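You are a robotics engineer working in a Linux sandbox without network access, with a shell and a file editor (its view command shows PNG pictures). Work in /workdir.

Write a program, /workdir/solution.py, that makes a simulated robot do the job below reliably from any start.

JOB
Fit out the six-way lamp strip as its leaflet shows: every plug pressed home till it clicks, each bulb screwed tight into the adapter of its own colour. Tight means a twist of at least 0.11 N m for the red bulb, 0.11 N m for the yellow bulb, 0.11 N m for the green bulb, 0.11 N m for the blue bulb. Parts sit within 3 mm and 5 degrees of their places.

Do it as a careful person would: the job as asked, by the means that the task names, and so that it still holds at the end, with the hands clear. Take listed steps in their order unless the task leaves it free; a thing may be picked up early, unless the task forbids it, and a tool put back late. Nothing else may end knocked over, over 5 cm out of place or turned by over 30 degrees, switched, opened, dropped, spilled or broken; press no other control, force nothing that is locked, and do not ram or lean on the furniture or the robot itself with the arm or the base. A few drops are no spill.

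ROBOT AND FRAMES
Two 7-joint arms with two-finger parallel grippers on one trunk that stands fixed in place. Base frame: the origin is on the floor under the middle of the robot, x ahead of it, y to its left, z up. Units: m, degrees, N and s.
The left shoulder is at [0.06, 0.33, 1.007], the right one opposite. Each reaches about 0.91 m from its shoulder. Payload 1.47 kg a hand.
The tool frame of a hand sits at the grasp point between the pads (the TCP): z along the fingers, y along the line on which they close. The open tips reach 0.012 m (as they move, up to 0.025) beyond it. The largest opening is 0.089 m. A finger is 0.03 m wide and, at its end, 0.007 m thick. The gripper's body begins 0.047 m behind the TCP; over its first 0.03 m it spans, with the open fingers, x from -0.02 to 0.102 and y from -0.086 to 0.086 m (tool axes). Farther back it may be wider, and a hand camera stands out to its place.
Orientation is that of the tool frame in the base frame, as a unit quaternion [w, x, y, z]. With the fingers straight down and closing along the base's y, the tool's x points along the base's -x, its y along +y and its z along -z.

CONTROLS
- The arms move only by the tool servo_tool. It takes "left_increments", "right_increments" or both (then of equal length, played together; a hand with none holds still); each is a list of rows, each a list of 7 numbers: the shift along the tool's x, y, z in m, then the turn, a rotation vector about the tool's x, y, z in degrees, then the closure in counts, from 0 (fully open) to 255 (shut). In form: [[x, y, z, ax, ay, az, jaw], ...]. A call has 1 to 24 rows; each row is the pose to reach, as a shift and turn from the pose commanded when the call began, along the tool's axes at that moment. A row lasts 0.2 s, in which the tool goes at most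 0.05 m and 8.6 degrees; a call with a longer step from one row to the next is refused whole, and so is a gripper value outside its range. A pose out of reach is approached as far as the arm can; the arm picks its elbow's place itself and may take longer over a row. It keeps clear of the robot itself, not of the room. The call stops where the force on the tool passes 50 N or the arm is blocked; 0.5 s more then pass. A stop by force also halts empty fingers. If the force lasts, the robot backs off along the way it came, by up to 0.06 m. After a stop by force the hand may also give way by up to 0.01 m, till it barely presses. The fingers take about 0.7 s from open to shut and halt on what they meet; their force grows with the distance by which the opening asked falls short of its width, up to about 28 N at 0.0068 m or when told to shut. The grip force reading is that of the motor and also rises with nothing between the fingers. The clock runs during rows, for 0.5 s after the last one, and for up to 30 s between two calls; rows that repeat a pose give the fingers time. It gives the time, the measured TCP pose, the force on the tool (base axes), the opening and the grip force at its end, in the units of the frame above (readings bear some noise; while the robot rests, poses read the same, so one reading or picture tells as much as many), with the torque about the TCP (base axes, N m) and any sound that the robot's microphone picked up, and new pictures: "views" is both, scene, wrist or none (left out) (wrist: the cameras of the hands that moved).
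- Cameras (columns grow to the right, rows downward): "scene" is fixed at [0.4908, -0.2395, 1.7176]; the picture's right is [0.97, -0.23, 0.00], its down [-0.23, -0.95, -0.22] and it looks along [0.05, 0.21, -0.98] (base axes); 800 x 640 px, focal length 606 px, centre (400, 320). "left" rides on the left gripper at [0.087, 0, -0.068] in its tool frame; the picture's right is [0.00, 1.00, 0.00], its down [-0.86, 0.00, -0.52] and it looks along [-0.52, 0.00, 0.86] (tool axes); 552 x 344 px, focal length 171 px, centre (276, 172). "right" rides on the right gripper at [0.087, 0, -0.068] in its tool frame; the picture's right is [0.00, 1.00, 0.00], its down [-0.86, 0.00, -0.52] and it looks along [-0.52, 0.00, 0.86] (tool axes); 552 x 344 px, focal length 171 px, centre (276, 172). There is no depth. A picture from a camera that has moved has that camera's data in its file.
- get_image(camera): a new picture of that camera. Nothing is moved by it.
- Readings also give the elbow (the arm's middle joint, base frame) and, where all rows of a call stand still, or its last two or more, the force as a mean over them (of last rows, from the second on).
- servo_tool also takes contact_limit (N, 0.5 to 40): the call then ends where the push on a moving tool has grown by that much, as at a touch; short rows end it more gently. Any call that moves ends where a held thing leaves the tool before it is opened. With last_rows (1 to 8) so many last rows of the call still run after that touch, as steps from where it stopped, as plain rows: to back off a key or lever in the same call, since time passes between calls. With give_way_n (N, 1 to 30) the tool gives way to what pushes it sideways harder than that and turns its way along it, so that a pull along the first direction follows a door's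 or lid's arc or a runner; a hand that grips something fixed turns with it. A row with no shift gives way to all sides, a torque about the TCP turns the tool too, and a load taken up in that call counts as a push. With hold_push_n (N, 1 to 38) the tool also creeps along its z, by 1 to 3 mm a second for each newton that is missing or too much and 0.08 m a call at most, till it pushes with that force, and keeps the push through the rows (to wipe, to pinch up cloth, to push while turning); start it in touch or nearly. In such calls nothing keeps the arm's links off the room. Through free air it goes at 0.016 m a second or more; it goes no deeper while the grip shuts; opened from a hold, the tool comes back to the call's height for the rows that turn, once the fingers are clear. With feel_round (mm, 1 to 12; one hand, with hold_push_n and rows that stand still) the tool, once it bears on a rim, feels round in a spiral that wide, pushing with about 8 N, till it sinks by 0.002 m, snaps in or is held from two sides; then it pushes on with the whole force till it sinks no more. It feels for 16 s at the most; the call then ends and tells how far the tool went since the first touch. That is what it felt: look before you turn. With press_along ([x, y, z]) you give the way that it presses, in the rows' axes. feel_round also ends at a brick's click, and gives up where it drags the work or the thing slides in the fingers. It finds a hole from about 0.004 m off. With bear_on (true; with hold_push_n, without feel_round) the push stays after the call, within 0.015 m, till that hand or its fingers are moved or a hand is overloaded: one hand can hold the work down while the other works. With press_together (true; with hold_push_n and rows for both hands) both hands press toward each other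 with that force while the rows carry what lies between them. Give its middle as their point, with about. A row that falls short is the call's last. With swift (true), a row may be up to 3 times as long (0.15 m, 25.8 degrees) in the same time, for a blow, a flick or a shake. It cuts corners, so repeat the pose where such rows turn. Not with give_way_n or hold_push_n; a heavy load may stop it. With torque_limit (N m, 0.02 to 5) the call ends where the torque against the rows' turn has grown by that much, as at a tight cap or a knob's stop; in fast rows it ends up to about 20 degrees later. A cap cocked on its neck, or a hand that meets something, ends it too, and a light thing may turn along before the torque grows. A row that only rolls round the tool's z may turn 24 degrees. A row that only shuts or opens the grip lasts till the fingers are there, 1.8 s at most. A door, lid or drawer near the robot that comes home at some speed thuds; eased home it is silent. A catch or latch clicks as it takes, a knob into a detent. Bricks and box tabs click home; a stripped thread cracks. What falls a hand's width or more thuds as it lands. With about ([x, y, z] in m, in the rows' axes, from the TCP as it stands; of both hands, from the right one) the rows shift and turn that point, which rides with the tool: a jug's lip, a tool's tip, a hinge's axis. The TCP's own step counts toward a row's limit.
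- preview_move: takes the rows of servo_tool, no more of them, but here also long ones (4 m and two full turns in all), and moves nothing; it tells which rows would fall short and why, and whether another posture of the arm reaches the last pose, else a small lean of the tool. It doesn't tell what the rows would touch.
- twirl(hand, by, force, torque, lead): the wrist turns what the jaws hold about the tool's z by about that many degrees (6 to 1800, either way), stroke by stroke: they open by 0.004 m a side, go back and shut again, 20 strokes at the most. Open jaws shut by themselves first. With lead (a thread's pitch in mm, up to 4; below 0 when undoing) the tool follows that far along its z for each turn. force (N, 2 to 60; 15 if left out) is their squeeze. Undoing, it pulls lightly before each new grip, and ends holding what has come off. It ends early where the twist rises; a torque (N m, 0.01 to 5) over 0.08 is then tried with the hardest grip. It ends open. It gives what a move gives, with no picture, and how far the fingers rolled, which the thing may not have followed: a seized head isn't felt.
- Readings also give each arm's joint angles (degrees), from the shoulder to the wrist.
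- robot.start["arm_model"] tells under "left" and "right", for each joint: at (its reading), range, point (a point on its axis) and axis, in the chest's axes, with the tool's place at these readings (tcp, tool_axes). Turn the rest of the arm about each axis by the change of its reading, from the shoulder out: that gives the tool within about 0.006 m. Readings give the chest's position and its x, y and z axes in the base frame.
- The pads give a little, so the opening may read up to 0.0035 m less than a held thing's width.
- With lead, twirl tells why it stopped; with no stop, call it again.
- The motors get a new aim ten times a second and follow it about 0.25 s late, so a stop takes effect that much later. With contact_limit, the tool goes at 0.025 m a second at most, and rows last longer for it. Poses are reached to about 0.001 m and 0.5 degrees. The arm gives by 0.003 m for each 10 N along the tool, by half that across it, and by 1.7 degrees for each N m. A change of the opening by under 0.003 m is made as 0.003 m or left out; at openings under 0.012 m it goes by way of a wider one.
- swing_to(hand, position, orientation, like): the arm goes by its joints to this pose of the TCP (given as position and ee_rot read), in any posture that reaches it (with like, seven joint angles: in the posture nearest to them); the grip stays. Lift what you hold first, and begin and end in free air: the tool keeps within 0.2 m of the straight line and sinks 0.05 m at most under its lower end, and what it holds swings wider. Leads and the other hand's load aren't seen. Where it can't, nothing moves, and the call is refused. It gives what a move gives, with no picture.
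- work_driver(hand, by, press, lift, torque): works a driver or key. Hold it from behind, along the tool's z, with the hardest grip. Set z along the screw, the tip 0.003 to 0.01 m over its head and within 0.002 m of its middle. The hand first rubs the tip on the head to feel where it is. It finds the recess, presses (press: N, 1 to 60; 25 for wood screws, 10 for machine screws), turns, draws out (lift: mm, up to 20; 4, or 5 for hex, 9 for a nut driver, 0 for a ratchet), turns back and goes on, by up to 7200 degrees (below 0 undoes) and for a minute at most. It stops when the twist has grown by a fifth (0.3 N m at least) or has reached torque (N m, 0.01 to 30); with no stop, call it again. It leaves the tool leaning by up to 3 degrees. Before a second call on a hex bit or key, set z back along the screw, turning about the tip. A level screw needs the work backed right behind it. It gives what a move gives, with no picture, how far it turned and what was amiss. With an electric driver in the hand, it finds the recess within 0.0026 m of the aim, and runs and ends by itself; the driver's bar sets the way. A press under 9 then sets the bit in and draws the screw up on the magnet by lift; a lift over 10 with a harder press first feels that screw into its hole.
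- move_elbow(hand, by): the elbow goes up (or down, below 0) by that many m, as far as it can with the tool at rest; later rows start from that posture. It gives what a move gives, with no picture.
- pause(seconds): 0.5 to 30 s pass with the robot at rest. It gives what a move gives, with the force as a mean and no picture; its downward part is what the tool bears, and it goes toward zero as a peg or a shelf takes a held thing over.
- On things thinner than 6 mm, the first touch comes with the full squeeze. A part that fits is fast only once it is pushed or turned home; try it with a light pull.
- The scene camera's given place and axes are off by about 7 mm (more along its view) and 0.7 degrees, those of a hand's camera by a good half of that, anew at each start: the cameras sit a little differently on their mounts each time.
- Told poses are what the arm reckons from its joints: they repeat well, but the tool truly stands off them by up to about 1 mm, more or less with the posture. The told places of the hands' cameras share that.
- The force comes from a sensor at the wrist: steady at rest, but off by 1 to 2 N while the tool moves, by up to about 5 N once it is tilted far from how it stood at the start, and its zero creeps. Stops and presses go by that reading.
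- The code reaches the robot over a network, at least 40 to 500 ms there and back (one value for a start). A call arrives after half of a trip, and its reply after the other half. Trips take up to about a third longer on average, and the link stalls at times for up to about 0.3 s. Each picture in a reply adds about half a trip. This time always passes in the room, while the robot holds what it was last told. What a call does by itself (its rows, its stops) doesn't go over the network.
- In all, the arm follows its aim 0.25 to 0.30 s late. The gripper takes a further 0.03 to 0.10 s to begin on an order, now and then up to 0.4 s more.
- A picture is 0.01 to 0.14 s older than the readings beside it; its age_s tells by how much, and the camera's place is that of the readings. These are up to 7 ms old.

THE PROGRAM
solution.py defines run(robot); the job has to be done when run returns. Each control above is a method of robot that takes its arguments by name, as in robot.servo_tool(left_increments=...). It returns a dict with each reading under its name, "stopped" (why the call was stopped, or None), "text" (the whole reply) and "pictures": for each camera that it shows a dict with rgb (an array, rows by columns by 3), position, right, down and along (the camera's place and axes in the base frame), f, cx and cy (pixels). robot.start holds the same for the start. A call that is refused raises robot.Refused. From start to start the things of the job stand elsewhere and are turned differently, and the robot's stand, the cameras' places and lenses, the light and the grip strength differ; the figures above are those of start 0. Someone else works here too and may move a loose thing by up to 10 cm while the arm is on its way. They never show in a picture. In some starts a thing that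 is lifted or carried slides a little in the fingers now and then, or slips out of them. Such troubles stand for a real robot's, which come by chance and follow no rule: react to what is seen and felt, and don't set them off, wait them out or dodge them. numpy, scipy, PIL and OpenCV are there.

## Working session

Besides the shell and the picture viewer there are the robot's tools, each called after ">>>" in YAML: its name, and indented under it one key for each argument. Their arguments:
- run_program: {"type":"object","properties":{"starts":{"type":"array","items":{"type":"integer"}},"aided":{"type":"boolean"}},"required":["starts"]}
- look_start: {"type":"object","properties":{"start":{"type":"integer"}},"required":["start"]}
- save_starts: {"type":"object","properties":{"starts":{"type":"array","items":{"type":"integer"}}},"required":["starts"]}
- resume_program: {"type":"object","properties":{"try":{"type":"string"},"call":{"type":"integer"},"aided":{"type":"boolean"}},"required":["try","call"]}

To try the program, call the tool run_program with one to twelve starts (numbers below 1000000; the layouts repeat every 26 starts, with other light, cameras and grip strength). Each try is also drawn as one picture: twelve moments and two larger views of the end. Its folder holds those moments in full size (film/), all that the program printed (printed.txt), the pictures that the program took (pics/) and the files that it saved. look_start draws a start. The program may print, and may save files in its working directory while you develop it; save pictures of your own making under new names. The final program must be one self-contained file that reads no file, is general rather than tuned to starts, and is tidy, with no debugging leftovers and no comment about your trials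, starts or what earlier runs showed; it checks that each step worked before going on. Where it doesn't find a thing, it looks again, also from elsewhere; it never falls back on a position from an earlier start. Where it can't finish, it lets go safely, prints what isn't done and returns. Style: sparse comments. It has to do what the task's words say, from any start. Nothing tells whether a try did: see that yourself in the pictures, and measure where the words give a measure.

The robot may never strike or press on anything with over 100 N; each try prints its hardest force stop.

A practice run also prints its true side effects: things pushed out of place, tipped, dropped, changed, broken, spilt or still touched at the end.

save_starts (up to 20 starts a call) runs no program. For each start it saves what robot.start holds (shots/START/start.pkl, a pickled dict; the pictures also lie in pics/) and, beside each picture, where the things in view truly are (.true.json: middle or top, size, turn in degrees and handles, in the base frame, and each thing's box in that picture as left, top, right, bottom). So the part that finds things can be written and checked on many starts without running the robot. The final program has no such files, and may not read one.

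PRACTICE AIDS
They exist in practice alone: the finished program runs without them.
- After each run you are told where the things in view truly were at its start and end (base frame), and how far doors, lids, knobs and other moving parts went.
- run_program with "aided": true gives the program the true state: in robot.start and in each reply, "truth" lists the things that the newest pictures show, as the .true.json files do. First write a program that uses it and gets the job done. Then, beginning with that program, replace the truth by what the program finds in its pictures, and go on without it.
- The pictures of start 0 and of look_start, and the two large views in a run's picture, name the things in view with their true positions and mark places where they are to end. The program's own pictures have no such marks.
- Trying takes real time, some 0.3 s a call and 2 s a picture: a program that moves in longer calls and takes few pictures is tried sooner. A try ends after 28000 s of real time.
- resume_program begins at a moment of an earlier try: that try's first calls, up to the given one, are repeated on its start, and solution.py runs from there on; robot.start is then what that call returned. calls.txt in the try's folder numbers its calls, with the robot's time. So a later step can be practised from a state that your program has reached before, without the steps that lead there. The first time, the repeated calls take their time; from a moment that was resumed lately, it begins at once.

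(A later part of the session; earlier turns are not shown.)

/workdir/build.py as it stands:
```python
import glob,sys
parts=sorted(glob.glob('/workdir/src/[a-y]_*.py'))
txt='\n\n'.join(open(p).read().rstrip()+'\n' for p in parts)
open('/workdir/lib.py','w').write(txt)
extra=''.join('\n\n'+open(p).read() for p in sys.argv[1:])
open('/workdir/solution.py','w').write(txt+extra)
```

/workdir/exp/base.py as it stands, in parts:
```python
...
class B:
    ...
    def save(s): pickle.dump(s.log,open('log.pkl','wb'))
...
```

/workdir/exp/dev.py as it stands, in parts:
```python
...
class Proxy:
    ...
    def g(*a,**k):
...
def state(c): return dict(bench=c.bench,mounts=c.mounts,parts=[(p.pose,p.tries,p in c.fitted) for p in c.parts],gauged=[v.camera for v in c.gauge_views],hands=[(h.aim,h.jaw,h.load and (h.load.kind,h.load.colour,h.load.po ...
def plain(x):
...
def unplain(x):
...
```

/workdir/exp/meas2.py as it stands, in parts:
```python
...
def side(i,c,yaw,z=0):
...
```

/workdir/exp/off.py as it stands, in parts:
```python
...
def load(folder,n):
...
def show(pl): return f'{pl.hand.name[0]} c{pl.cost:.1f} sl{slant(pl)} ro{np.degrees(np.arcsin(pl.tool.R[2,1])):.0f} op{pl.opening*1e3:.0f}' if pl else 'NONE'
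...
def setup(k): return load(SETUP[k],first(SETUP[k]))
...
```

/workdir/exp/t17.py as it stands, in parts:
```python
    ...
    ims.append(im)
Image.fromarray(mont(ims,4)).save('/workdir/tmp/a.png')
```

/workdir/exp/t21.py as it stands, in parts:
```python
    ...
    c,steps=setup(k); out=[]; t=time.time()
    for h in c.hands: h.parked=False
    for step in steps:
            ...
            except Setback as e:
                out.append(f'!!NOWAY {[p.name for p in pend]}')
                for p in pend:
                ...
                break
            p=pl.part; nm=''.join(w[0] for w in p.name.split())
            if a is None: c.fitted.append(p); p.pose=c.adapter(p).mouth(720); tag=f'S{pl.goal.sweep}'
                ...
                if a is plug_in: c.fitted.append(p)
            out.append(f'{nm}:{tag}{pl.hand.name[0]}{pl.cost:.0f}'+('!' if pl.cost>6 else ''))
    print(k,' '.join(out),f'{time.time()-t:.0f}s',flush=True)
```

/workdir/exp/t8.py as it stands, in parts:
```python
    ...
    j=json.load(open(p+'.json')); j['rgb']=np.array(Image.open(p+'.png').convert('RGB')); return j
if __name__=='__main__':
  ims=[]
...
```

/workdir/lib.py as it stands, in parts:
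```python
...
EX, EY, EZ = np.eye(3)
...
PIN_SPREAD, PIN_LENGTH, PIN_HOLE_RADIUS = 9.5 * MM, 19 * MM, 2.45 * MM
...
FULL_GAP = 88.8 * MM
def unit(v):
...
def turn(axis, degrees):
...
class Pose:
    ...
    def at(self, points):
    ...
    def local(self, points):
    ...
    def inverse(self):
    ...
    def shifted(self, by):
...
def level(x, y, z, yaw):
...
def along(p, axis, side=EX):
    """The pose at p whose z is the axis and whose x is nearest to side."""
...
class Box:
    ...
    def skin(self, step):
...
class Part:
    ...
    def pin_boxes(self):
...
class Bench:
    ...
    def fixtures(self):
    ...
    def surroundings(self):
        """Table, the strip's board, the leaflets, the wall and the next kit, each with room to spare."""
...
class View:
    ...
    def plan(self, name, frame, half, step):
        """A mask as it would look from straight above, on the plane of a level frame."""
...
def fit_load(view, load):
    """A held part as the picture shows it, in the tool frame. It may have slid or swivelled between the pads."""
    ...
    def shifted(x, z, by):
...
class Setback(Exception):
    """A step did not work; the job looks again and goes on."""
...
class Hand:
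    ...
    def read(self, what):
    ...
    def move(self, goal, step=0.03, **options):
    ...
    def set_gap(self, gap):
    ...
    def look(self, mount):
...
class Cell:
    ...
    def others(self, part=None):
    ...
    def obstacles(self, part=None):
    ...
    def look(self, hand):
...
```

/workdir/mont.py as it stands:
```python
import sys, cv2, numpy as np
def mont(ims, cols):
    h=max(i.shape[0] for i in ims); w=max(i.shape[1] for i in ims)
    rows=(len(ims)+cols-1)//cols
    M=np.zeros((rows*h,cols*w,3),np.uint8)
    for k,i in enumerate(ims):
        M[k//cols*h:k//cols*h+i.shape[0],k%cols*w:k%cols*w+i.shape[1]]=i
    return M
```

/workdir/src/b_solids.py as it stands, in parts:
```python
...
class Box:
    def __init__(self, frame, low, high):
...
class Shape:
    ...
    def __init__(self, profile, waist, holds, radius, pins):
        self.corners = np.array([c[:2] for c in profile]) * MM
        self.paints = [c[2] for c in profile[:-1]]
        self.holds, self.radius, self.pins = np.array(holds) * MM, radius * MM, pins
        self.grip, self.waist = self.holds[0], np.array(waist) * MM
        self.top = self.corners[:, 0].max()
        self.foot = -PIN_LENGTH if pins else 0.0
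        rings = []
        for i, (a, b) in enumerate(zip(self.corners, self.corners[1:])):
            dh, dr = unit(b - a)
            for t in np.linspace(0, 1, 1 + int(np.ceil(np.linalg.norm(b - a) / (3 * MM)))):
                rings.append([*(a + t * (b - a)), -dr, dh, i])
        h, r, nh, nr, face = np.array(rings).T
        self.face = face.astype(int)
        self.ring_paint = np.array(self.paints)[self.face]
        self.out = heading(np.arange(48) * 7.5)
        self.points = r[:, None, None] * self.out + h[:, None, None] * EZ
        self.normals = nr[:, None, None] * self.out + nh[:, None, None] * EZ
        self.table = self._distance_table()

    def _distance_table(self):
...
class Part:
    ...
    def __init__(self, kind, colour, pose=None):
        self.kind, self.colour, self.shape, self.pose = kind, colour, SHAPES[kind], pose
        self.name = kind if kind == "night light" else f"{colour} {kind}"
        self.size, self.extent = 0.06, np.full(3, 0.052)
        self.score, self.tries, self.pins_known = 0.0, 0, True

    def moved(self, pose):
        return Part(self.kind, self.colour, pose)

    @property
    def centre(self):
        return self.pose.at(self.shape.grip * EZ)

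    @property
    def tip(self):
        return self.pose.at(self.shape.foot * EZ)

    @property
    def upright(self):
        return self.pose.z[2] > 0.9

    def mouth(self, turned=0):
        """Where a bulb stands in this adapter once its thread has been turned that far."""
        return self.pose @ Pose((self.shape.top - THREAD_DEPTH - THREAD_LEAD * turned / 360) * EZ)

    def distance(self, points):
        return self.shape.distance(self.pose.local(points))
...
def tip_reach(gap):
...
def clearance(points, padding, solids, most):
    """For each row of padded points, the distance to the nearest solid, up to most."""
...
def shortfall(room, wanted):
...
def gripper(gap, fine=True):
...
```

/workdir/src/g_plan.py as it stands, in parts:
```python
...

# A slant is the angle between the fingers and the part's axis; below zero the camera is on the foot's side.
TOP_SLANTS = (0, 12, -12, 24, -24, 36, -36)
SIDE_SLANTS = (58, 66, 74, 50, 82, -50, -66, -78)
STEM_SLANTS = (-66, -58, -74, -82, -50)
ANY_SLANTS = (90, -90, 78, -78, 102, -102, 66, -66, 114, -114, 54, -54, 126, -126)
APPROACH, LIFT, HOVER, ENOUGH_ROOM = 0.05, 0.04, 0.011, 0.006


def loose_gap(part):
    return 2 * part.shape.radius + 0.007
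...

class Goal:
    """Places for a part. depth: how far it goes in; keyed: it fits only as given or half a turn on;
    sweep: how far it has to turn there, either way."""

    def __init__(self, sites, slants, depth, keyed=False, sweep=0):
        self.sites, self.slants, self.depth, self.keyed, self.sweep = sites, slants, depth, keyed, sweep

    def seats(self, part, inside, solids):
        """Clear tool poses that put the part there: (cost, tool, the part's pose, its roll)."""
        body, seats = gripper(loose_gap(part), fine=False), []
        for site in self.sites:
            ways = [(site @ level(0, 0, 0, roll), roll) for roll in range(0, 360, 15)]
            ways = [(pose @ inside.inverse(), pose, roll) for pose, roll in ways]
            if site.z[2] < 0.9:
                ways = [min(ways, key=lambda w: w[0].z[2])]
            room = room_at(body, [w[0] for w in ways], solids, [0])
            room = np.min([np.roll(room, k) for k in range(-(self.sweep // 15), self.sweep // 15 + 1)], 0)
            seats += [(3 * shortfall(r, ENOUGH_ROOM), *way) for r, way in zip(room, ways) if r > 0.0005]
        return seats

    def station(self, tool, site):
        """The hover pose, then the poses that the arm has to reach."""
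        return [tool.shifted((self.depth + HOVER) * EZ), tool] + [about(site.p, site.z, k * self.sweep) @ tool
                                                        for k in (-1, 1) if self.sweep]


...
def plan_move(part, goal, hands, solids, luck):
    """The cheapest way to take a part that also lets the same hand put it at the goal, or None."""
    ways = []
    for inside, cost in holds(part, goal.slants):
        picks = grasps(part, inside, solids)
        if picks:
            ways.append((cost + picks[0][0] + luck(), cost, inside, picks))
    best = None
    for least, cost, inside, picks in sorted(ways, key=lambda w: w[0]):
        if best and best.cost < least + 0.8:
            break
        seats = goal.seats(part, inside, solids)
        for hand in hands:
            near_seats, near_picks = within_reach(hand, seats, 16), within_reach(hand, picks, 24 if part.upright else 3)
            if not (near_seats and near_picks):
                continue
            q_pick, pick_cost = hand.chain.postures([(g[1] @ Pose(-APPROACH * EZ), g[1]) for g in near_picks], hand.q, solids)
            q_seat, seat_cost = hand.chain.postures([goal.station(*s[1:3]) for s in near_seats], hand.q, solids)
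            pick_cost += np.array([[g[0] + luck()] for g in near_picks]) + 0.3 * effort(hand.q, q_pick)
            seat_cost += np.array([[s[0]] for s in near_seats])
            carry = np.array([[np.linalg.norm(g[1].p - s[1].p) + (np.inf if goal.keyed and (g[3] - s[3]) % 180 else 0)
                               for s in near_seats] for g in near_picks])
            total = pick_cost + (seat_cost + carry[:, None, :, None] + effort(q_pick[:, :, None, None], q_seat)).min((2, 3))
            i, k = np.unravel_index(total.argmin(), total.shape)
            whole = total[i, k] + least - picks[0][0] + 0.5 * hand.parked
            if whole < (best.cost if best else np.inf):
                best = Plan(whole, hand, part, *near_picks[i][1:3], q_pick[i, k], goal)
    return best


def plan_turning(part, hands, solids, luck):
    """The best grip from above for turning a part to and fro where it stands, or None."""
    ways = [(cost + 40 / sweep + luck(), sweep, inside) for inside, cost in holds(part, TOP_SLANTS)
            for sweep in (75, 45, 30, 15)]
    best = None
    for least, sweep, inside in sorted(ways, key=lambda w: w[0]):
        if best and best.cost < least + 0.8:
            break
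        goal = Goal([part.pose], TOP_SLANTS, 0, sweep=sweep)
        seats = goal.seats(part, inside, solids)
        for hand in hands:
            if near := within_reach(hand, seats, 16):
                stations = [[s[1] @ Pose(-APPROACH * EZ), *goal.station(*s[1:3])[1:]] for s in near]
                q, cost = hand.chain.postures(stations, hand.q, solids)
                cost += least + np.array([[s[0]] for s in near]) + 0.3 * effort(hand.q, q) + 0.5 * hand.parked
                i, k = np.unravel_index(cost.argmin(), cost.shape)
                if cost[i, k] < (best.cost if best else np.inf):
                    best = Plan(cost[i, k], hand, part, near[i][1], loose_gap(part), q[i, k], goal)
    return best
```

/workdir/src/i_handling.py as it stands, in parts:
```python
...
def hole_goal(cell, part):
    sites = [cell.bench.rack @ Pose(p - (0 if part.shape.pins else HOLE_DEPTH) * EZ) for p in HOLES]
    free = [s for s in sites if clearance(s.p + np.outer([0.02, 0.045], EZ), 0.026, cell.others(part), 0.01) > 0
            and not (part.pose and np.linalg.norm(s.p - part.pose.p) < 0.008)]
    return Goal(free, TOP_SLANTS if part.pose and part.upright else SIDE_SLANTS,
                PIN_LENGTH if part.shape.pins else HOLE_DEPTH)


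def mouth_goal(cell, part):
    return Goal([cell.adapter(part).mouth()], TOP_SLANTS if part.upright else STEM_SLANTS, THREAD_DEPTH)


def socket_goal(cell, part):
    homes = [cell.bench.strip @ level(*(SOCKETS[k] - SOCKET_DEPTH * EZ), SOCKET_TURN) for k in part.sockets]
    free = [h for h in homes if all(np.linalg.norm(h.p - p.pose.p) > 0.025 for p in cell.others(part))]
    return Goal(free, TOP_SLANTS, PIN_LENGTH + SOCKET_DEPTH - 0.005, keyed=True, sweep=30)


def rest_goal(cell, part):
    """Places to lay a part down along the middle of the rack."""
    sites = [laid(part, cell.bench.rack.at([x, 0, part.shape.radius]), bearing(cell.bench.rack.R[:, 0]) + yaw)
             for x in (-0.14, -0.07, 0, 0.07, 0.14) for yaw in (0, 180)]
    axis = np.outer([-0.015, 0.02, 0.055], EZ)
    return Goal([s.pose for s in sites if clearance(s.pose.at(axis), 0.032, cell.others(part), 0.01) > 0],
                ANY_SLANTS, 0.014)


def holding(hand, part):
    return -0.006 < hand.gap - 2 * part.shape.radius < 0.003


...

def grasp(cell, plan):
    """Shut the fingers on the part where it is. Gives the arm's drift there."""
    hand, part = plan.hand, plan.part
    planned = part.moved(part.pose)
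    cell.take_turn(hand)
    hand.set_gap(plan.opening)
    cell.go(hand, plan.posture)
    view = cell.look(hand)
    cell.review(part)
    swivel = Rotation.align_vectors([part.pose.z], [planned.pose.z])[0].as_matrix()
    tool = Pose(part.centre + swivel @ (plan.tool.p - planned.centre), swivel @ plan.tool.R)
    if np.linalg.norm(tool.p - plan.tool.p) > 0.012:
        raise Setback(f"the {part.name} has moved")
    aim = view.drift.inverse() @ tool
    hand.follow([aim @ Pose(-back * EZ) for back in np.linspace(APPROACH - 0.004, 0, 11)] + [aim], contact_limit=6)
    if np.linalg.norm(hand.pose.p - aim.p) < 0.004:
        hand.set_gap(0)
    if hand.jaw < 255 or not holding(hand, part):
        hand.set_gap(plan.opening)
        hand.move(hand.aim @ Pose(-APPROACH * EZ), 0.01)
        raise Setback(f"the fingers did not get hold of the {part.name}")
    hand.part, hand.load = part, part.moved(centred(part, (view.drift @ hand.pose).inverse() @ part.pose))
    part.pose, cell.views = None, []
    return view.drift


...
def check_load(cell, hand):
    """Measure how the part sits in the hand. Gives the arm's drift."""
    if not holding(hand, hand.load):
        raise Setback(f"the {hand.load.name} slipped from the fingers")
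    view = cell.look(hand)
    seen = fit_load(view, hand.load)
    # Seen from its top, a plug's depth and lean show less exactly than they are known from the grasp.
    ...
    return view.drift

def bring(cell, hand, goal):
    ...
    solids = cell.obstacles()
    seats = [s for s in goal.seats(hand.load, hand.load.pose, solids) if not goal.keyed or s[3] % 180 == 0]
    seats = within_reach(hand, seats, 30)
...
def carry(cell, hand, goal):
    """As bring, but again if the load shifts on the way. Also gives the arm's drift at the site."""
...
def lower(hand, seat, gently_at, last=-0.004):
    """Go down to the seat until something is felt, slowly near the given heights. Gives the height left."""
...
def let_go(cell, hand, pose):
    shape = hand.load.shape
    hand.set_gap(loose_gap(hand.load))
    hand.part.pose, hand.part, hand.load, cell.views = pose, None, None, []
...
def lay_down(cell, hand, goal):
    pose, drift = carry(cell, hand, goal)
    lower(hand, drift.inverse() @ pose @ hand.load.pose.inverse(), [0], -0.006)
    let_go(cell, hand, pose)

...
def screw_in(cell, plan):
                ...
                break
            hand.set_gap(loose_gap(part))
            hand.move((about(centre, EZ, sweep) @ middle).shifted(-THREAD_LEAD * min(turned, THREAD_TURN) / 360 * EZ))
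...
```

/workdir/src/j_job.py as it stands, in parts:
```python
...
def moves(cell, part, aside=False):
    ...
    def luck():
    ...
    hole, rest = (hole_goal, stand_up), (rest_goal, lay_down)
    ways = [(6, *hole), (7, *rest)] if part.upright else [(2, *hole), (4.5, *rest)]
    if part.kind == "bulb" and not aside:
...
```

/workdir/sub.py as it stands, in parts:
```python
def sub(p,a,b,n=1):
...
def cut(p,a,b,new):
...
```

```bash
cd /workdir && cat sub.py && cp -r src tmp/src_028 && python3 - <<'E'
from sub import *
p='src/b_solids.py'
sub(p,'''        self.foot = -PIN_LENGTH if pins else 0.0
''','''        self.foot = -PIN_LENGTH if pins else 0.0
        self.length = self.top - self.foot
''')
sub(p,'''        self.score, self.tries, self.pins_known = 0.0, 0, True
''','''        self.score, self.tries, self.rests, self.pins_known = 0.0, 0, 0, True
''')
sub(p,'''    def mouth(self, turned=0):''','''    @property
    def endwise(self):
        """For a part posed in the tool frame: whether the jaws close on its ends."""
        return abs(self.pose.z[1]) > 0.7

    @property
    def width(self):
        return self.shape.length if self.endwise else 2 * self.shape.radius

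    def mouth(self, turned=0):''')
p='src/g_plan.py'
cut(p,'ANY_SLANTS =','class Goal','''ENDWISE = None
ANY_SLANTS = (90, -90, 78, -78, 102, -102, 66, -66, 114, -114, 54, -54, 126, -126, ENDWISE)
APPROACH, LIFT, HOVER, ENOUGH_ROOM = 0.05, 0.04, 0.011, 0.006


def loose_gap(load):
    return min(load.width + 0.007, FULL_GAP)


def room_at(body, tools, solids, advances):
    p, R = np.array([t.p for t in tools]), np.array([t.R for t in tools])
    return np.min([body.room(p + by * R[:, :, 2], R, solids, ENOUGH_ROOM) for by in advances], 0)


def holds(part, slants):
    """Ways to hold a part: the part posed in the tool frame, and a cost."""
    shape = part.shape
    for slant in slants:
        if slant is ENDWISE:
            for axis, (depth, risk) in product((EY, -EY), ((0.013, 0.8), (0.009, 1.1), (0.005, 2.2))):
                middle = (tip_reach(shape.length) - depth) * EZ
                yield part.moved(along(middle - (shape.foot + shape.length / 2) * axis, axis)), risk
            continue
        axis = turn(EY, -slant) @ -EZ
        for (k, height), (depth, risk) in product(enumerate(shape.holds), ((0.0105, 0), (0.0065, 0.4), (0.003, 1.6))):
            cost = 0.25 * k + risk + 0.008 * abs(abs(slant) - abs(slants[0]))
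            yield part.moved(along((tip_reach(2 * shape.radius) - depth) * EZ - height * axis, axis, EY)), cost


def grasps(part, load, solids):
    """Clear tool poses that give this hold: (cost, tool, opening, roll about the part's axis)."""
    frame = part.pose if part.upright else along(part.pose.p, part.pose.z, np.cross(EZ, part.pose.z))
    rolls = range(0, 360, 15 if part.upright else 10)
    tools = {roll: frame @ level(0, 0, 0, roll) @ load.pose.inverse() for roll in rolls}
    tools = {roll: tool for roll, tool in tools.items() if tool.z[2] < -0.6 and abs(tool.R[2, 1]) < 0.66}
    best = {}
    for opening in {min(load.width + 2 * play, FULL_GAP) for play in (0.006, 0.004, 0.0025) if tools}:
        growth = tip_reach(load.width) - tip_reach(opening)
        room = np.minimum(room_at(gripper(opening), tools.values(), solids, (growth, -0.02)), (opening - load.width) / 2)
        for (roll, tool), r in zip(tools.items(), room):
            cost = 4 * shortfall(r, ENOUGH_ROOM) + 1.5 * tool.R[2, 1] ** 2
            if r > 0.0005 and cost < best.get(roll, [np.inf])[0]:
                best[roll] = (cost, tool, opening, roll)
    return sorted(best.values(), key=lambda g: g[0])


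''')
sub(p,'''    def seats(self, part, inside, solids):''','''    def seats(self, load, solids):''')
sub(p,'gripper(loose_gap(part), fine=False), []','gripper(loose_gap(load), fine=False), []')
sub(p,'ways = [(pose @ inside.inverse(), pose, roll)','ways = [(pose @ load.pose.inverse(), pose, roll)')
sub(p,'''    for inside, cost in holds(part, goal.slants):
        picks = grasps(part, inside, solids)
        if picks:
            ways.append((cost + picks[0][0] + luck(), cost, inside, picks))''','''    for load, cost in holds(part, goal.slants):
        picks = grasps(part, load, solids)
        if picks:
            ways.append((cost + picks[0][0] + luck(), load, picks))''')
sub(p,'for least, cost, inside, picks in','for least, load, picks in')
sub(p,'''        seats = goal.seats(part, inside, solids)
        for hand in hands:
            near_seats''','''        seats = goal.seats(load, solids)
        for hand in hands:
            near_seats''')
sub(p,'sweep, inside) for inside, cost in','sweep, load) for load, cost in')
sub(p,'for least, sweep, inside in','for least, sweep, load in')
sub(p,'goal.seats(part, inside, solids)','goal.seats(load, solids)')
sub(p,'near[i][1], loose_gap(part)','near[i][1], loose_gap(load)')
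p='src/i_handling.py'
cut(p,'def holding','def grasp','''def holding(hand):
    return -0.006 < hand.gap - hand.load.width < 0.003


def centred(load):
    """The load once the jaws have drawn it to their middle."""
    shape, pose = load.shape, load.pose
    if load.endwise:
        return load.moved(pose.shifted(-pose.at((shape.foot + shape.length / 2) * EZ) * EY))
    centre = load.centre * [1, 0, 1]
    axis = unit(centre - pose.p if load.kind == "bulb" else pose.z * [1, 0, 1])
    return load.moved(along(centre - shape.grip * axis, axis, pose.R[:, 0]))


def secure(hand):
    """Whether the pads still bear on the load's full width."""
    x, _, z = hand.load.pose.at(np.outer(np.linspace(*hand.load.shape.waist, 20), EZ)).T
    return ((np.abs(x) < 0.013) & (z < tip_reach(hand.gap) + 0.001)).mean() > 0.12


''')
sub(p,'''    if hand.jaw < 255 or not holding(hand, part):
        hand.set_gap(plan.opening)
        hand.move(hand.aim @ Pose(-APPROACH * EZ), 0.01)
        raise Setback(f"the fingers did not get hold of the {part.name}")
    hand.part, hand.load = part, part.moved(centred(part, (view.drift @ hand.pose).inverse() @ part.pose))
    part.pose, cell.views = None, []''','''    hand.load = centred(part.moved((view.drift @ hand.pose).inverse() @ part.pose))
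    if hand.jaw < 255 or not holding(hand):
        hand.load = None
        hand.set_gap(plan.opening)
        hand.move(hand.aim @ Pose(-APPROACH * EZ), 0.01)
        raise Setback(f"the fingers did not get hold of the {part.name}")
    hand.part, part.pose, cell.views = part, None, []''')
s=open(p).read()
s=s.replace('holding(hand, hand.load)','holding(hand)').replace('holding(hand, part)','holding(hand)').replace('goal.seats(hand.load, hand.load.pose, solids)','goal.seats(hand.load, solids)').replace('hand.set_gap(loose_gap(part))','hand.set_gap(loose_gap(hand.load))')
open(p,'w').write(s)
sub(p,'''    view = cell.look(hand)
    seen = fit_load(view, hand.load)''','''    view = cell.look(hand)
    if hand.load.endwise:
        return view.drift
    seen = fit_load(view, hand.load)''')
sub(p,'''    pose, drift = carry(cell, hand, goal)
    lower(hand, drift''','''    pose, drift = carry(cell, hand, goal)
    hand.part.rests += 1
    lower(hand, drift''')
p='src/j_job.py'
sub(p,'[(2, *hole), (4.5, *rest)]','[(2, *hole), (4.5 + 2 * part.rests, *rest)]')
E
python3 build.py exp/dev.py && sed -i 's/            p=pl.part; nm=/            p=pl.part; e=abs(pl.tool.R[:,1]@p.pose.z)>.7; p.rests+=a is lay_down; nm=/; s/{tag}{pl.hand/{tag}{"E"*bool(e)}{pl.hand/; s/^    for h in c.hands: h.parked=False/    for h in c.hands: h.parked=False\n    for p in c.parts:\n        if not p.pose: p.pose=socket_goal(c,p).sites[0]; c.fitted.append(p)/' exp/t21.py && export PYTHONPATH=$PYTHONPATH:exp OMP_NUM_THREADS=1 OPENBLAS_NUM_THREADS=1; (timeout 570 python3 exp/t21.py 0 1 2 3 4 5 6 7 8 9 10 11 12 > tmp/f1.txt 2>&1 &  timeout 570 python3 exp/t21.py 13 14 15 16 17 18 19 20 21 22 23 24 25 > tmp/f2.txt 2>&1; wait); cat tmp/f1.txt tmp/f2.txt | sed -E 's/ [a-z]+:(P|S[0-9]+)[lr][0-2]//g; s/ [a-z]+:U[lr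][0-3]//g'
```

```text
def sub(p,a,b,n=1):
    p='/workdir/'+p; s=open(p).read(); assert s.count(a)>=1,(p,a); open(p,'w').write(s.replace(a,b) if n==0 else s.replace(a,b,n))
def cut(p,a,b,new):
    p='/workdir/'+p; s=open(p).read(); i=s.index(a); j=s.index(b,i+1) if b else len(s); open(p,'w').write(s[:i]+new+s[j:])
0 nl:Lr4 ga:LEr2 ba:Ul6! !!NOWAY ['blue bulb'] 37s
1 nl:Lr3 nl:Lr4 ba:LEr2 ga:LEr3 rb:Ur7! yb:LEr4 bb:Ur4 24s
2 nl:Ll2 ga:Lr3 yb:LEl3 !!NOWAY ['blue bulb'] 38s
3 ba:LEl2 rb:Ur4 yb:Ul4 35s
4 nl:Ul4 ya:Ll3 !!NOWAY ['green adapter'] !!NOWAY ['yellow bulb'] !!NOWAY ['blue bulb'] 33s
5 ya:Lr1 rb:Ul4 35s
6 nl:LEl1 ra:Ul5 ga:Lr3 yb:LEl3 bb:Ul5 34s
7 nl:LEr2 nl:Ur6 ga:LEr2 gb:Ur4 37s
8 ya:LEr2 ga:LEr3 38s
9 ba:LEl2 !!NOWAY ['green adapter'] 26s
10 nl:LEl1 ga:Ul4 ra:LEr2 rb:Lr0 gb:Ul4 43s
11 ga:Ul5 rb:LEr5 yb:Ul4 27s
12 ya:LEl3 ra:Ur6! !!NOWAY ['blue bulb'] 39s
13 nl:Lr2 ga:Ul4 ra:LEl2 ba:LEl3 yb:LEl5 41s
14 ra:LEr2 ga:LEr3 !!NOWAY ['yellow adapter'] yb:Ul4 gb:LEl5 36s
15 nl:LEl1 nl:LEr2 ra:LEr2 ya:LEr2 ga:LEr3 32s
16 ya:LEr2 gb:LEr4 19s
17 nl:Lr1 nl:Ul4 !!NOWAY ['yellow adapter', 'blue adapter'] gb:Ul4 35s
18 ga:Ur4 !!NOWAY ['yellow adapter'] !!NOWAY ['yellow bulb'] !!NOWAY ['green bulb'] !!NOWAY ['blue bulb'] 32s
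19 nl:LEl1 nl:LEl2 ga:LEl2 ra:LEl3 rb:Ur4 45s
20 nl:Lr4 rb:U*r3 bb:U*r6 !!NOWAY ['blue adapter'] yb:Ur5 gb:Ul5 42s
21 ga:Ur4 bb:L*r1 bb:U*r1 bb:U*r0 !!NOWAY ['red adapter'] 37s
22 ya:LEr3 !!NOWAY ['red adapter', 'green adapter'] gb:LEl4 25s
23 nl:LEl2 ba:Lr1 ga:LEr4 yb:U*l2 yb:U*l0 !!NOWAY ['yellow adapter'] gb:Ul5 38s
24 bb:L*r6 !!NOWAY ['night light'] ra:Ur4 ya:LEl2 ba:LEr2 ga:LEl4 62s
25 ba:LEr2 ra:LEl2 ya:LEr2 rb:LEl3 !!NOWAY ['yellow bulb'] 40s
```

```bash
cd /workdir && python3 - <<'E'
s=open('/workdir/exp/t21.py').read()
s=s.replace("                out.append(f'!!NOWAY","                pickle.dump((plain(state(c)),[c.parts.index(p) for p in pend]),open(f'/workdir/tmp/nw/{k}_{c.parts.index(pend[0])}.pkl','wb')); out.append(f'!!NOWAY")
open('/workdir/exp/t21.py','w').write(s)
E
mkdir -p tmp/nw; cat > exp/t23.py <<'E'
from off import *
def nw(f):
    k=int(os.path.basename(f).split('_')[0]); c,steps=setup(k); st,idx=pickle.load(open(f,'rb')); st=unplain(st)
    for p,(pose,tries,fit) in zip(c.parts,st['parts']):
        p.pose=pose
        if fit: c.fitted.append(p)
    return k,c,[c.parts[i] for i in idx]
def draw(c,mark,title):
    im=np.full((330,640,3),255,np.uint8); T=lambda P:np.rint((c.bench.rack.local(P)[...,:2]*[1,-1]+[.27,.21])*1000).astype(np.int32)
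    for b in c.bench.fixtures()+c.bench.surroundings()[1:2]+c.bench.surroundings()[3:6]: cv2.polylines(im,[cv2.convexHull(T(b.skin(1)))],True,(90,90,90))
    for p in c.others():
        col=dict(red=(220,0,0),yellow=(220,180,0),green=(0,160,0),blue=(0,0,220),lilac=(200,120,220))[p.colour]
        for i in range(len(p.shape.paints)): cv2.fillConvexPoly(im,cv2.convexHull(T(p.pose.at(p.shape.points[p.shape.face==i].reshape(-1,3)))),col if p.shape.paints[i]=='colour' else (120,120,120))
        if p.shape.pins and not p.upright: cv2.polylines(im,[cv2.convexHull(T(p.pin_boxes()[0].skin(1)))],True,(0,0,0))
        if p in mark: cv2.circle(im,tuple(T(p.centre).tolist()),4,(0,0,0),-1)
    for h in c.hands:
        d=unit(h.chain.shoulder-mark[0].centre); cv2.line(im,tuple(T(mark[0].centre).tolist()),tuple(T(mark[0].centre+.05*d).tolist()),(0,200,200),1)
    cv2.putText(im,title,(5,320),0,.5,(0,0,0)); return im
if __name__=='__main__':
  ims=[]
  for f in sorted(glob.glob('/workdir/tmp/nw/*.pkl'),key=lambda f:[int(x) for x in re.findall(r'\d+',f)]):
    k,c,pend=nw(f); t=f'{k} '
    for p in pend:
        fixed=c.bench.fixtures()+c.bench.surroundings(); r=[]
        for so in (c.obstacles(p),fixed+c.fitted,fixed):
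            r.append('/'.join('%.0f'%min([cost+g[0][0] for ins,cost in holds(p,S) if (g:=grasps(p,ins,so))] or [99]) for S in (ANY_SLANTS[:-1],[None])))
        print(k,p.name,'all, no loose, empty (side/end):',r,'dist',[round(np.linalg.norm((h.chain.shoulder-p.centre)[:2]),2) for h in c.hands],flush=True); t+=p.name+' '
    ims.append(draw(c,pend,t))
  Image.fromarray(mont(ims,3)).save('/workdir/tmp/a.png')
E
export PYTHONPATH=$PYTHONPATH:exp OMP_NUM_THREADS=1 OPENBLAS_NUM_THREADS=1; (timeout 400 python3 exp/t21.py 0 2 4 9 12 14 17 > tmp/f1.txt 2>&1 &  timeout 400 python3 exp/t21.py 18 20 21 22 23 24 25 > tmp/f2.txt 2>&1; wait); python3 exp/t23.py
```

```text
0 blue bulb all, no loose, empty (side/end): ['99/99', '99/99', '5/99'] dist [np.float64(0.63), np.float64(0.63)]
2 blue bulb all, no loose, empty (side/end): ['99/99', '99/99', '99/99'] dist [np.float64(0.6), np.float64(0.64)]
4 green adapter all, no loose, empty (side/end): ['99/99', '99/1', '99/1'] dist [np.float64(0.73), np.float64(0.71)]
4 yellow bulb all, no loose, empty (side/end): ['99/99', '99/99', '99/99'] dist [np.float64(0.56), np.float64(0.67)]
4 blue bulb all, no loose, empty (side/end): ['99/99', '99/99', '99/99'] dist [np.float64(0.66), np.float64(0.69)]
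9 green adapter all, no loose, empty (side/end): ['99/99', '99/99', '99/99'] dist [np.float64(0.64), np.float64(0.52)]
12 blue bulb all, no loose, empty (side/end): ['99/99', '99/99', '99/99'] dist [np.float64(0.59), np.float64(0.64)]
14 yellow adapter all, no loose, empty (side/end): ['99/99', '99/99', '99/99'] dist [np.float64(0.79), np.float64(0.69)]
17 yellow adapter all, no loose, empty (side/end): ['3/99', '3/1', '3/1'] dist [np.float64(0.79), np.float64(0.69)]
17 blue adapter all, no loose, empty (side/end): ['99/99', '99/1', '99/1'] dist [np.float64(0.8), np.float64(0.63)]
18 yellow adapter all, no loose, empty (side/end): ['99/99', '99/99', '99/99'] dist [np.float64(0.72), np.float64(0.71)]
18 yellow bulb all, no loose, empty (side/end): ['99/99', '99/99', '5/99'] dist [np.float64(0.53), np.float64(0.68)]
18 green bulb all, no loose, empty (side/end): ['99/99', '99/99', '99/99'] dist [np.float64(0.6), np.float64(0.68)]
18 blue bulb all, no loose, empty (side/end): ['2/99', '2/99', '2/99'] dist [np.float64(0.77), np.float64(0.72)]
20 blue adapter all, no loose, empty (side/end): ['4/99', '4/99', '4/99'] dist [np.float64(0.88), np.float64(0.71)]
21 red adapter all, no loose, empty (side/end): ['99/99', '99/99', '99/99'] dist [np.float64(0.75), np.float64(0.67)]
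22 red adapter all, no loose, empty (side/end): ['99/99', '99/99', '4/99'] dist [np.float64(0.64), np.float64(0.68)]
22 green adapter all, no loose, empty (side/end): ['99/99', '99/2', '99/2'] dist [np.float64(0.72), np.float64(0.6)]
23 yellow adapter all, no loose, empty (side/end): ['99/99', '99/99', '4/99'] dist [np.float64(0.72), np.float64(0.38)]
24 night light all, no loose, empty (side/end): ['99/99', '99/1', '99/1'] dist [np.float64(0.62), np.float64(0.64)]
25 yellow bulb all, no loose, empty (side/end): ['99/99', '99/99', '99/99'] dist [np.float64(0.41), np.float64(0.68)]
```

View /workdir/tmp/a.png

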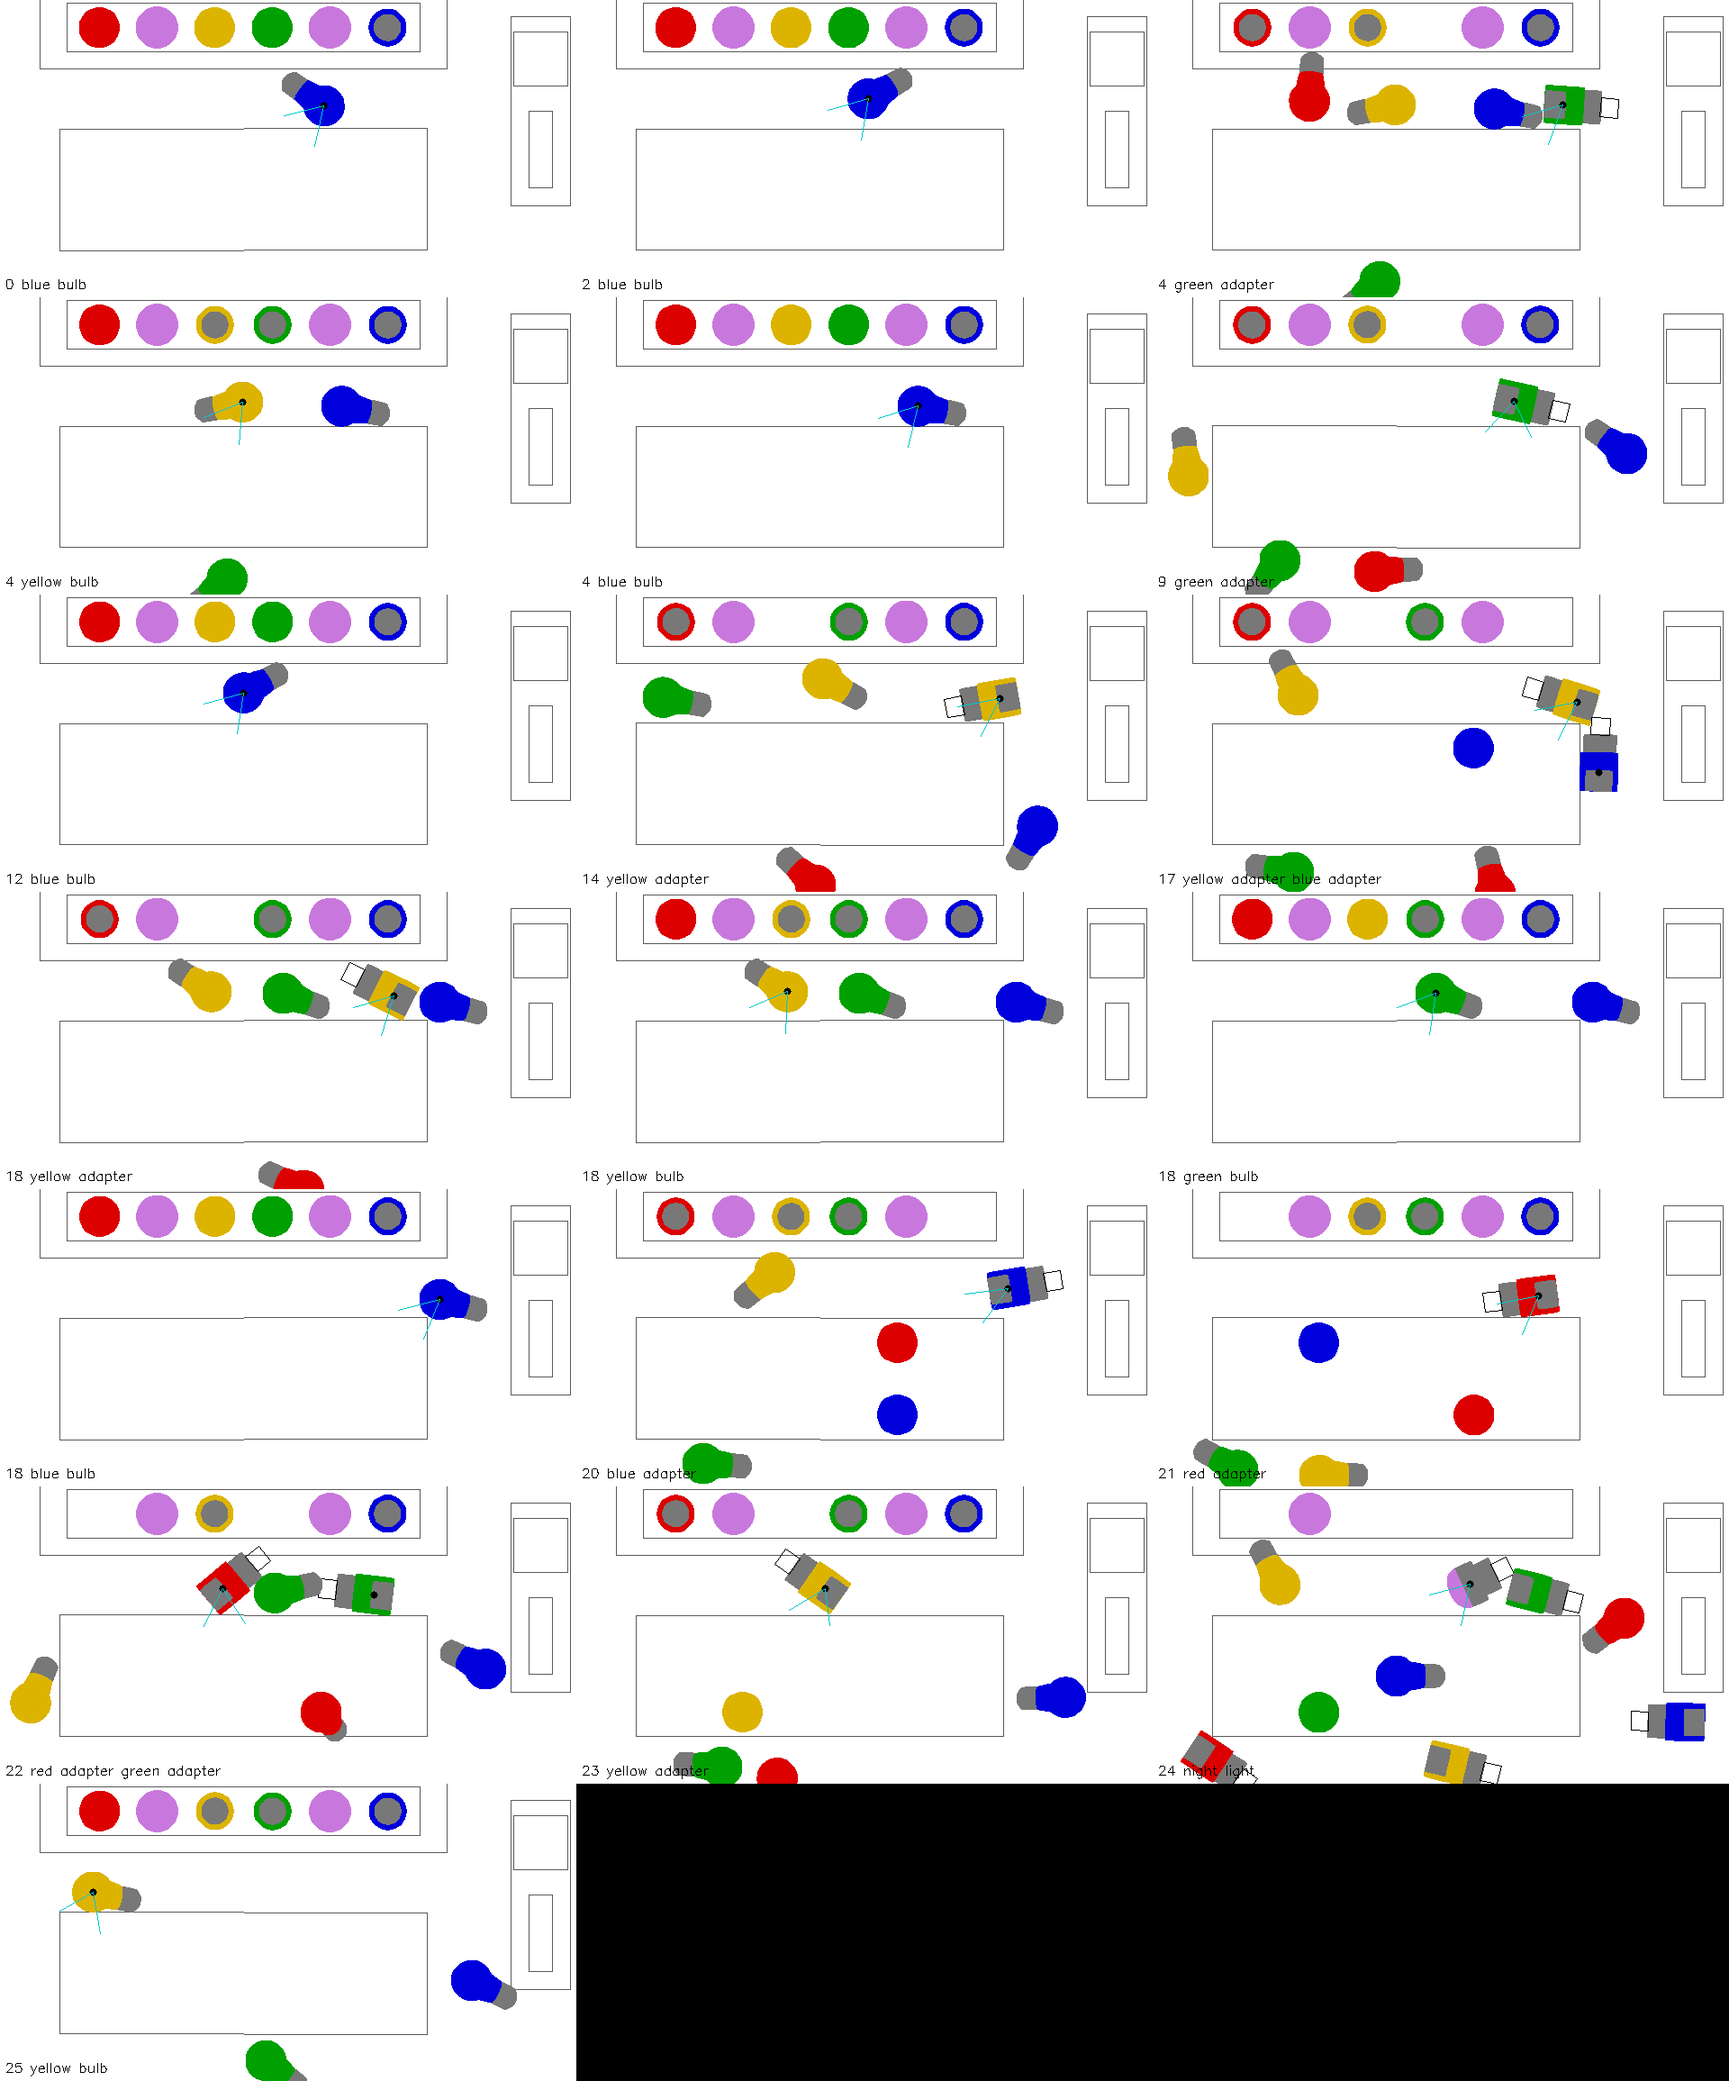

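```bash
cd /workdir && python3 - <<'E'
from sub import *
p='src/b_solids.py'
cut(p,'''    @property
    def width(self):''','    def mouth(self','''    @property
    def span(self):
        """For a part posed in the tool frame: where along y the two pads meet it."""
        if not self.endwise:
            return self.centre[1] + np.array([-1, 1]) * self.shape.radius
        y = self.pose.at(self.shape.ends)[:, 1]
        return np.array([y.min(), y.max()])

    @property
    def width(self):
        return float(np.round(np.ptp(self.span), 4))

''')
sub(p,'''        self.length = self.top - self.foot
''','')
sub(p,'''        self.table = self._distance_table()
''','''        self.ends = np.vstack([*self.points, *[PIN_SPREAD * self.out - PIN_LENGTH * EZ] * pins])
        self.table = self._distance_table()
''')
p='src/g_plan.py'
cut(p,'# A slant is','APPROACH, LIFT','''# A slant is the angle between the fingers and the part's axis; below zero the camera is on the foot's side.
TOP_SLANTS = (0, 12, -12, 24, -24, 36, -36)
SIDE_SLANTS = (58, 66, 74, 50, 82, -50, -66, -78)
STEM_SLANTS = (-66, -58, -74, -82, -50)
ANY_SLANTS = (90, -90, 78, -78, 102, -102, 66, -66, 114, -114, 54, -54, 126, -126)
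# How far the fingertips reach past the part's axis, and the risk of that.
FIRM_DEPTHS = ((0.0105, 0), (0.0065, 0.4), (0.003, 1.6))
ANY_DEPTHS = (*FIRM_DEPTHS, (0, 2.2), (-0.003, 3.2))
''')
cut(p,'def holds(','def grasps(','''def side_holds(part, slants, depths=FIRM_DEPTHS):
    """Ways to hold a part across its axis: the part posed in the tool frame, and a cost."""
    shape = part.shape
    for slant, (k, height), (depth, risk) in product(slants, enumerate(shape.holds), depths):
        axis = turn(EY, -slant) @ -EZ
        cost = 0.25 * k + risk + 0.008 * abs(abs(slant) - abs(slants[0]))
        yield part.moved(along((tip_reach(2 * shape.radius) - depth) * EZ - height * axis, axis, EY)), cost


def end_holds(part):
    """Ways to hold a part from end to end, for where no finger fits beside it."""
    shape = part.shape
    skews, dip = ((0,), 0) if shape.pins else ((0, -12, 12), 12)
    for sign, skew, offset, (depth, risk) in product((1, -1), skews, (0, -0.007, 0.007), ((0.012, 0.8), (0.007, 1.4))):
        axis = turn(EZ, skew) @ turn(EX, -sign * dip) @ (sign * EY)
        middle = offset * EX + (tip_reach(shape.top - shape.foot) - depth) * EZ
        load = part.moved(along(middle - (shape.top + shape.foot) / 2 * axis, axis))
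        yield load.moved(load.pose.shifted(-load.span.mean() * EY)), risk + 0.04 * abs(skew) + 60 * abs(offset)


''')
sub(p,'''    def __init__(self, sites, slants, depth, keyed=False, sweep=0):
        self.sites, self.slants, self.depth, self.keyed, self.sweep = sites, slants, depth, keyed, sweep''','''    def __init__(self, sites, holds, depth, keyed=False, sweep=0):
        self.sites, self.holds, self.depth, self.keyed, self.sweep = sites, holds, depth, keyed, sweep''')
sub(p,'in holds(part, goal.slants):','in goal.holds:')
sub(p,'in holds(part, TOP_SLANTS)','in side_holds(part, TOP_SLANTS)')
sub(p,'Goal([part.pose], TOP_SLANTS, 0,','Goal([part.pose], [], 0,')
p='src/i_handling.py'
sub(p,'Goal(free, TOP_SLANTS if part.pose and part.upright else SIDE_SLANTS,','Goal(free, side_holds(part, TOP_SLANTS if part.pose and part.upright else SIDE_SLANTS),')
sub(p,'TOP_SLANTS if part.upright else STEM_SLANTS,','side_holds(part, TOP_SLANTS if part.upright else STEM_SLANTS),')
sub(p,'Goal(free, TOP_SLANTS, PIN','Goal(free, side_holds(part, TOP_SLANTS), PIN')
sub(p,'''    return Goal([s.pose for s in sites if clearance(s.pose.at(axis), 0.032, cell.others(part), 0.01) > 0],
                ANY_SLANTS, 0.014)''','''    return Goal([s.pose for s in sites if clearance(s.pose.at(axis), 0.032, cell.others(part), 0.01) > 0],
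                [*side_holds(part, ANY_SLANTS, ANY_DEPTHS), *end_holds(part)], 0.014)''')
sub(p,'pose.shifted(-pose.at((shape.foot + shape.length / 2) * EZ) * EY)','pose.shifted(-load.span.mean() * EY)')
E
python3 build.py exp/dev.py && cat > exp/t24.py <<'E'
from t23 import *
for f in sorted(glob.glob('/workdir/tmp/nw/*.pkl'),key=lambda f:[int(x) for x in re.findall(r'\d+',f)])[int(sys.argv[1])::2]:
    k,c,pend=nw(f)
    for h in c.hands: h.parked=False
    for p in pend:
        r=[]; t=time.time()
        for so in (c.obstacles(p),[o for o in c.obstacles(p) if o not in c.fitted]):
            for H in (list(side_holds(p,ANY_SLANTS,ANY_DEPTHS)),list(end_holds(p))):
                g=rest_goal(c,p); g.holds=H; pl=plan_move(p,g,c.hands,so,lambda:0)
                r.append(show(pl)+(f' d{(tip_reach(.043)-pl.tool.local(p.centre)[2])*1e3:.0f}' if pl else ''))
        print(k,p.name,'| full side:',r[0],'| end:',r[1],'| empty side:',r[2],'| end:',r[3],f'{time.time()-t:.0f}s',flush=True)
E
export PYTHONPATH=$PYTHONPATH:exp OMP_NUM_THREADS=1 OPENBLAS_NUM_THREADS=1; (python3 exp/t24.py 0 > tmp/f1.txt 2>&1 & python3 exp/t24.py 1 > tmp/f2.txt 2>&1; wait); cat tmp/f1.txt tmp/f2.txt | sort -n
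```

```text
0 blue bulb | full side: r c5.2 sl-54 ro-20 op53 d-3 | end: l c2.7 sl44 ro-1 op87 d17 | empty side: l c3.6 sl90 ro10 op53 d0 | end: r c2.8 sl-44 ro1 op87 d17 3s
2 blue bulb | full side: NONE | end: l c2.2 sl0 ro0 op84 d22 | empty side: r c4.8 sl66 ro-10 op53 d-3 | end: l c2.1 sl0 ro0 op84 d22 3s
4 blue bulb | full side: r c6.4 sl78 ro0 op53 d-3 | end: l c2.0 sl-44 ro-1 op87 d22 | empty side: l c4.0 sl-78 ro10 op57 d0 | end: l c2.0 sl-44 ro-1 op87 d22 3s
4 green adapter | full side: NONE | end: NONE | empty side: l c7.5 sl-78 ro10 op46 d-5 | end: NONE 4s
4 yellow bulb | full side: NONE | end: l c1.5 sl-44 ro1 op87 d22 | empty side: l c4.1 sl78 ro10 op50 d0 | end: r c1.7 sl44 ro-1 op87 d22 3s
9 green adapter | full side: NONE | end: l c2.1 sl-89 ro2 op89 d21 | empty side: r c4.8 sl90 ro-10 op49 d-3 | end: l c2.1 sl-89 ro2 op89 d21 2s
12 blue bulb | full side: r c7.3 sl54 ro-10 op50 d-3 | end: l c2.4 sl0 ro1 op84 d17 | empty side: l c4.4 sl-90 ro-0 op53 d-3 | end: l c2.2 sl0 ro0 op84 d17 3s
14 yellow adapter | full side: NONE | end: r c2.4 sl135 ro-0 op89 d21 | empty side: r c7.9 sl-102 ro-10 op49 d-3 | end: r c2.1 sl-94 ro0 op89 d21 4s
17 blue adapter | full side: r c5.7 sl-66 ro-20 op53 d-3 | end: r c5.0 sl-84 ro-1 op89 d21 | empty side: r c5.7 sl-66 ro-20 op53 d-3 | end: r c5.0 sl-84 ro-1 op89 d21 4s
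17 yellow adapter | full side: NONE | end: NONE | empty side: NONE | end: NONE 4s
18 blue bulb | full side: r c10.1 sl78 ro0 op57 d-3 | end: r c2.2 sl0 ro-1 op88 d17 | empty side: r c10.2 sl78 ro0 op57 d-3 | end: r c2.1 sl0 ro-1 op88 d17 3s
18 green bulb | full side: NONE | end: l c2.0 sl-44 ro-1 op87 d22 | empty side: l c5.1 sl-78 ro10 op50 d-3 | end: l c2.0 sl-44 ro-1 op87 d22 3s
18 yellow adapter | full side: NONE | end: NONE | empty side: l c6.1 sl114 ro10 op46 d-3 | end: NONE 4s
18 yellow bulb | full side: NONE | end: l c2.3 sl44 ro-1 op87 d17 | empty side: l c4.1 sl78 ro10 op50 d0 | end: r c2.4 sl-44 ro1 op87 d17 3s
20 blue adapter | full side: r c6.6 sl78 ro-10 op46 d-5 | end: NONE | empty side: r c6.6 sl78 ro-10 op46 d-5 | end: NONE 4s
21 red adapter | full side: NONE | end: r c2.9 sl85 ro-1 op89 d21 | empty side: r c9.0 sl-90 ro-10 op53 d-3 | end: r c2.4 sl-84 ro1 op89 d21 4s
22 green adapter | full side: NONE | end: NONE | empty side: r c4.5 sl90 ro10 op53 d-3 | end: NONE 2s
22 red adapter | full side: l c5.8 sl66 ro-20 op53 d-6 | end: NONE | empty side: l c4.3 sl90 ro-10 op53 d-3 | end: NONE 2s
23 yellow adapter | full side: r c7.0 sl78 ro10 op53 d-5 | end: NONE | empty side: r c4.2 sl90 ro10 op49 d-3 | end: NONE 2s
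24 night light | full side: r c4.3 sl78 ro-10 op55 d-2 | end: NONE | empty side: r c4.3 sl78 ro-10 op55 d-2 | end: NONE 4s
25 yellow bulb | full side: NONE | end: l c2.0 sl-44 ro-1 op87 d22 | empty side: l c3.9 sl-78 ro10 op57 d0 | end: l c2.0 sl-44 ro-1 op87 d22 3s
```

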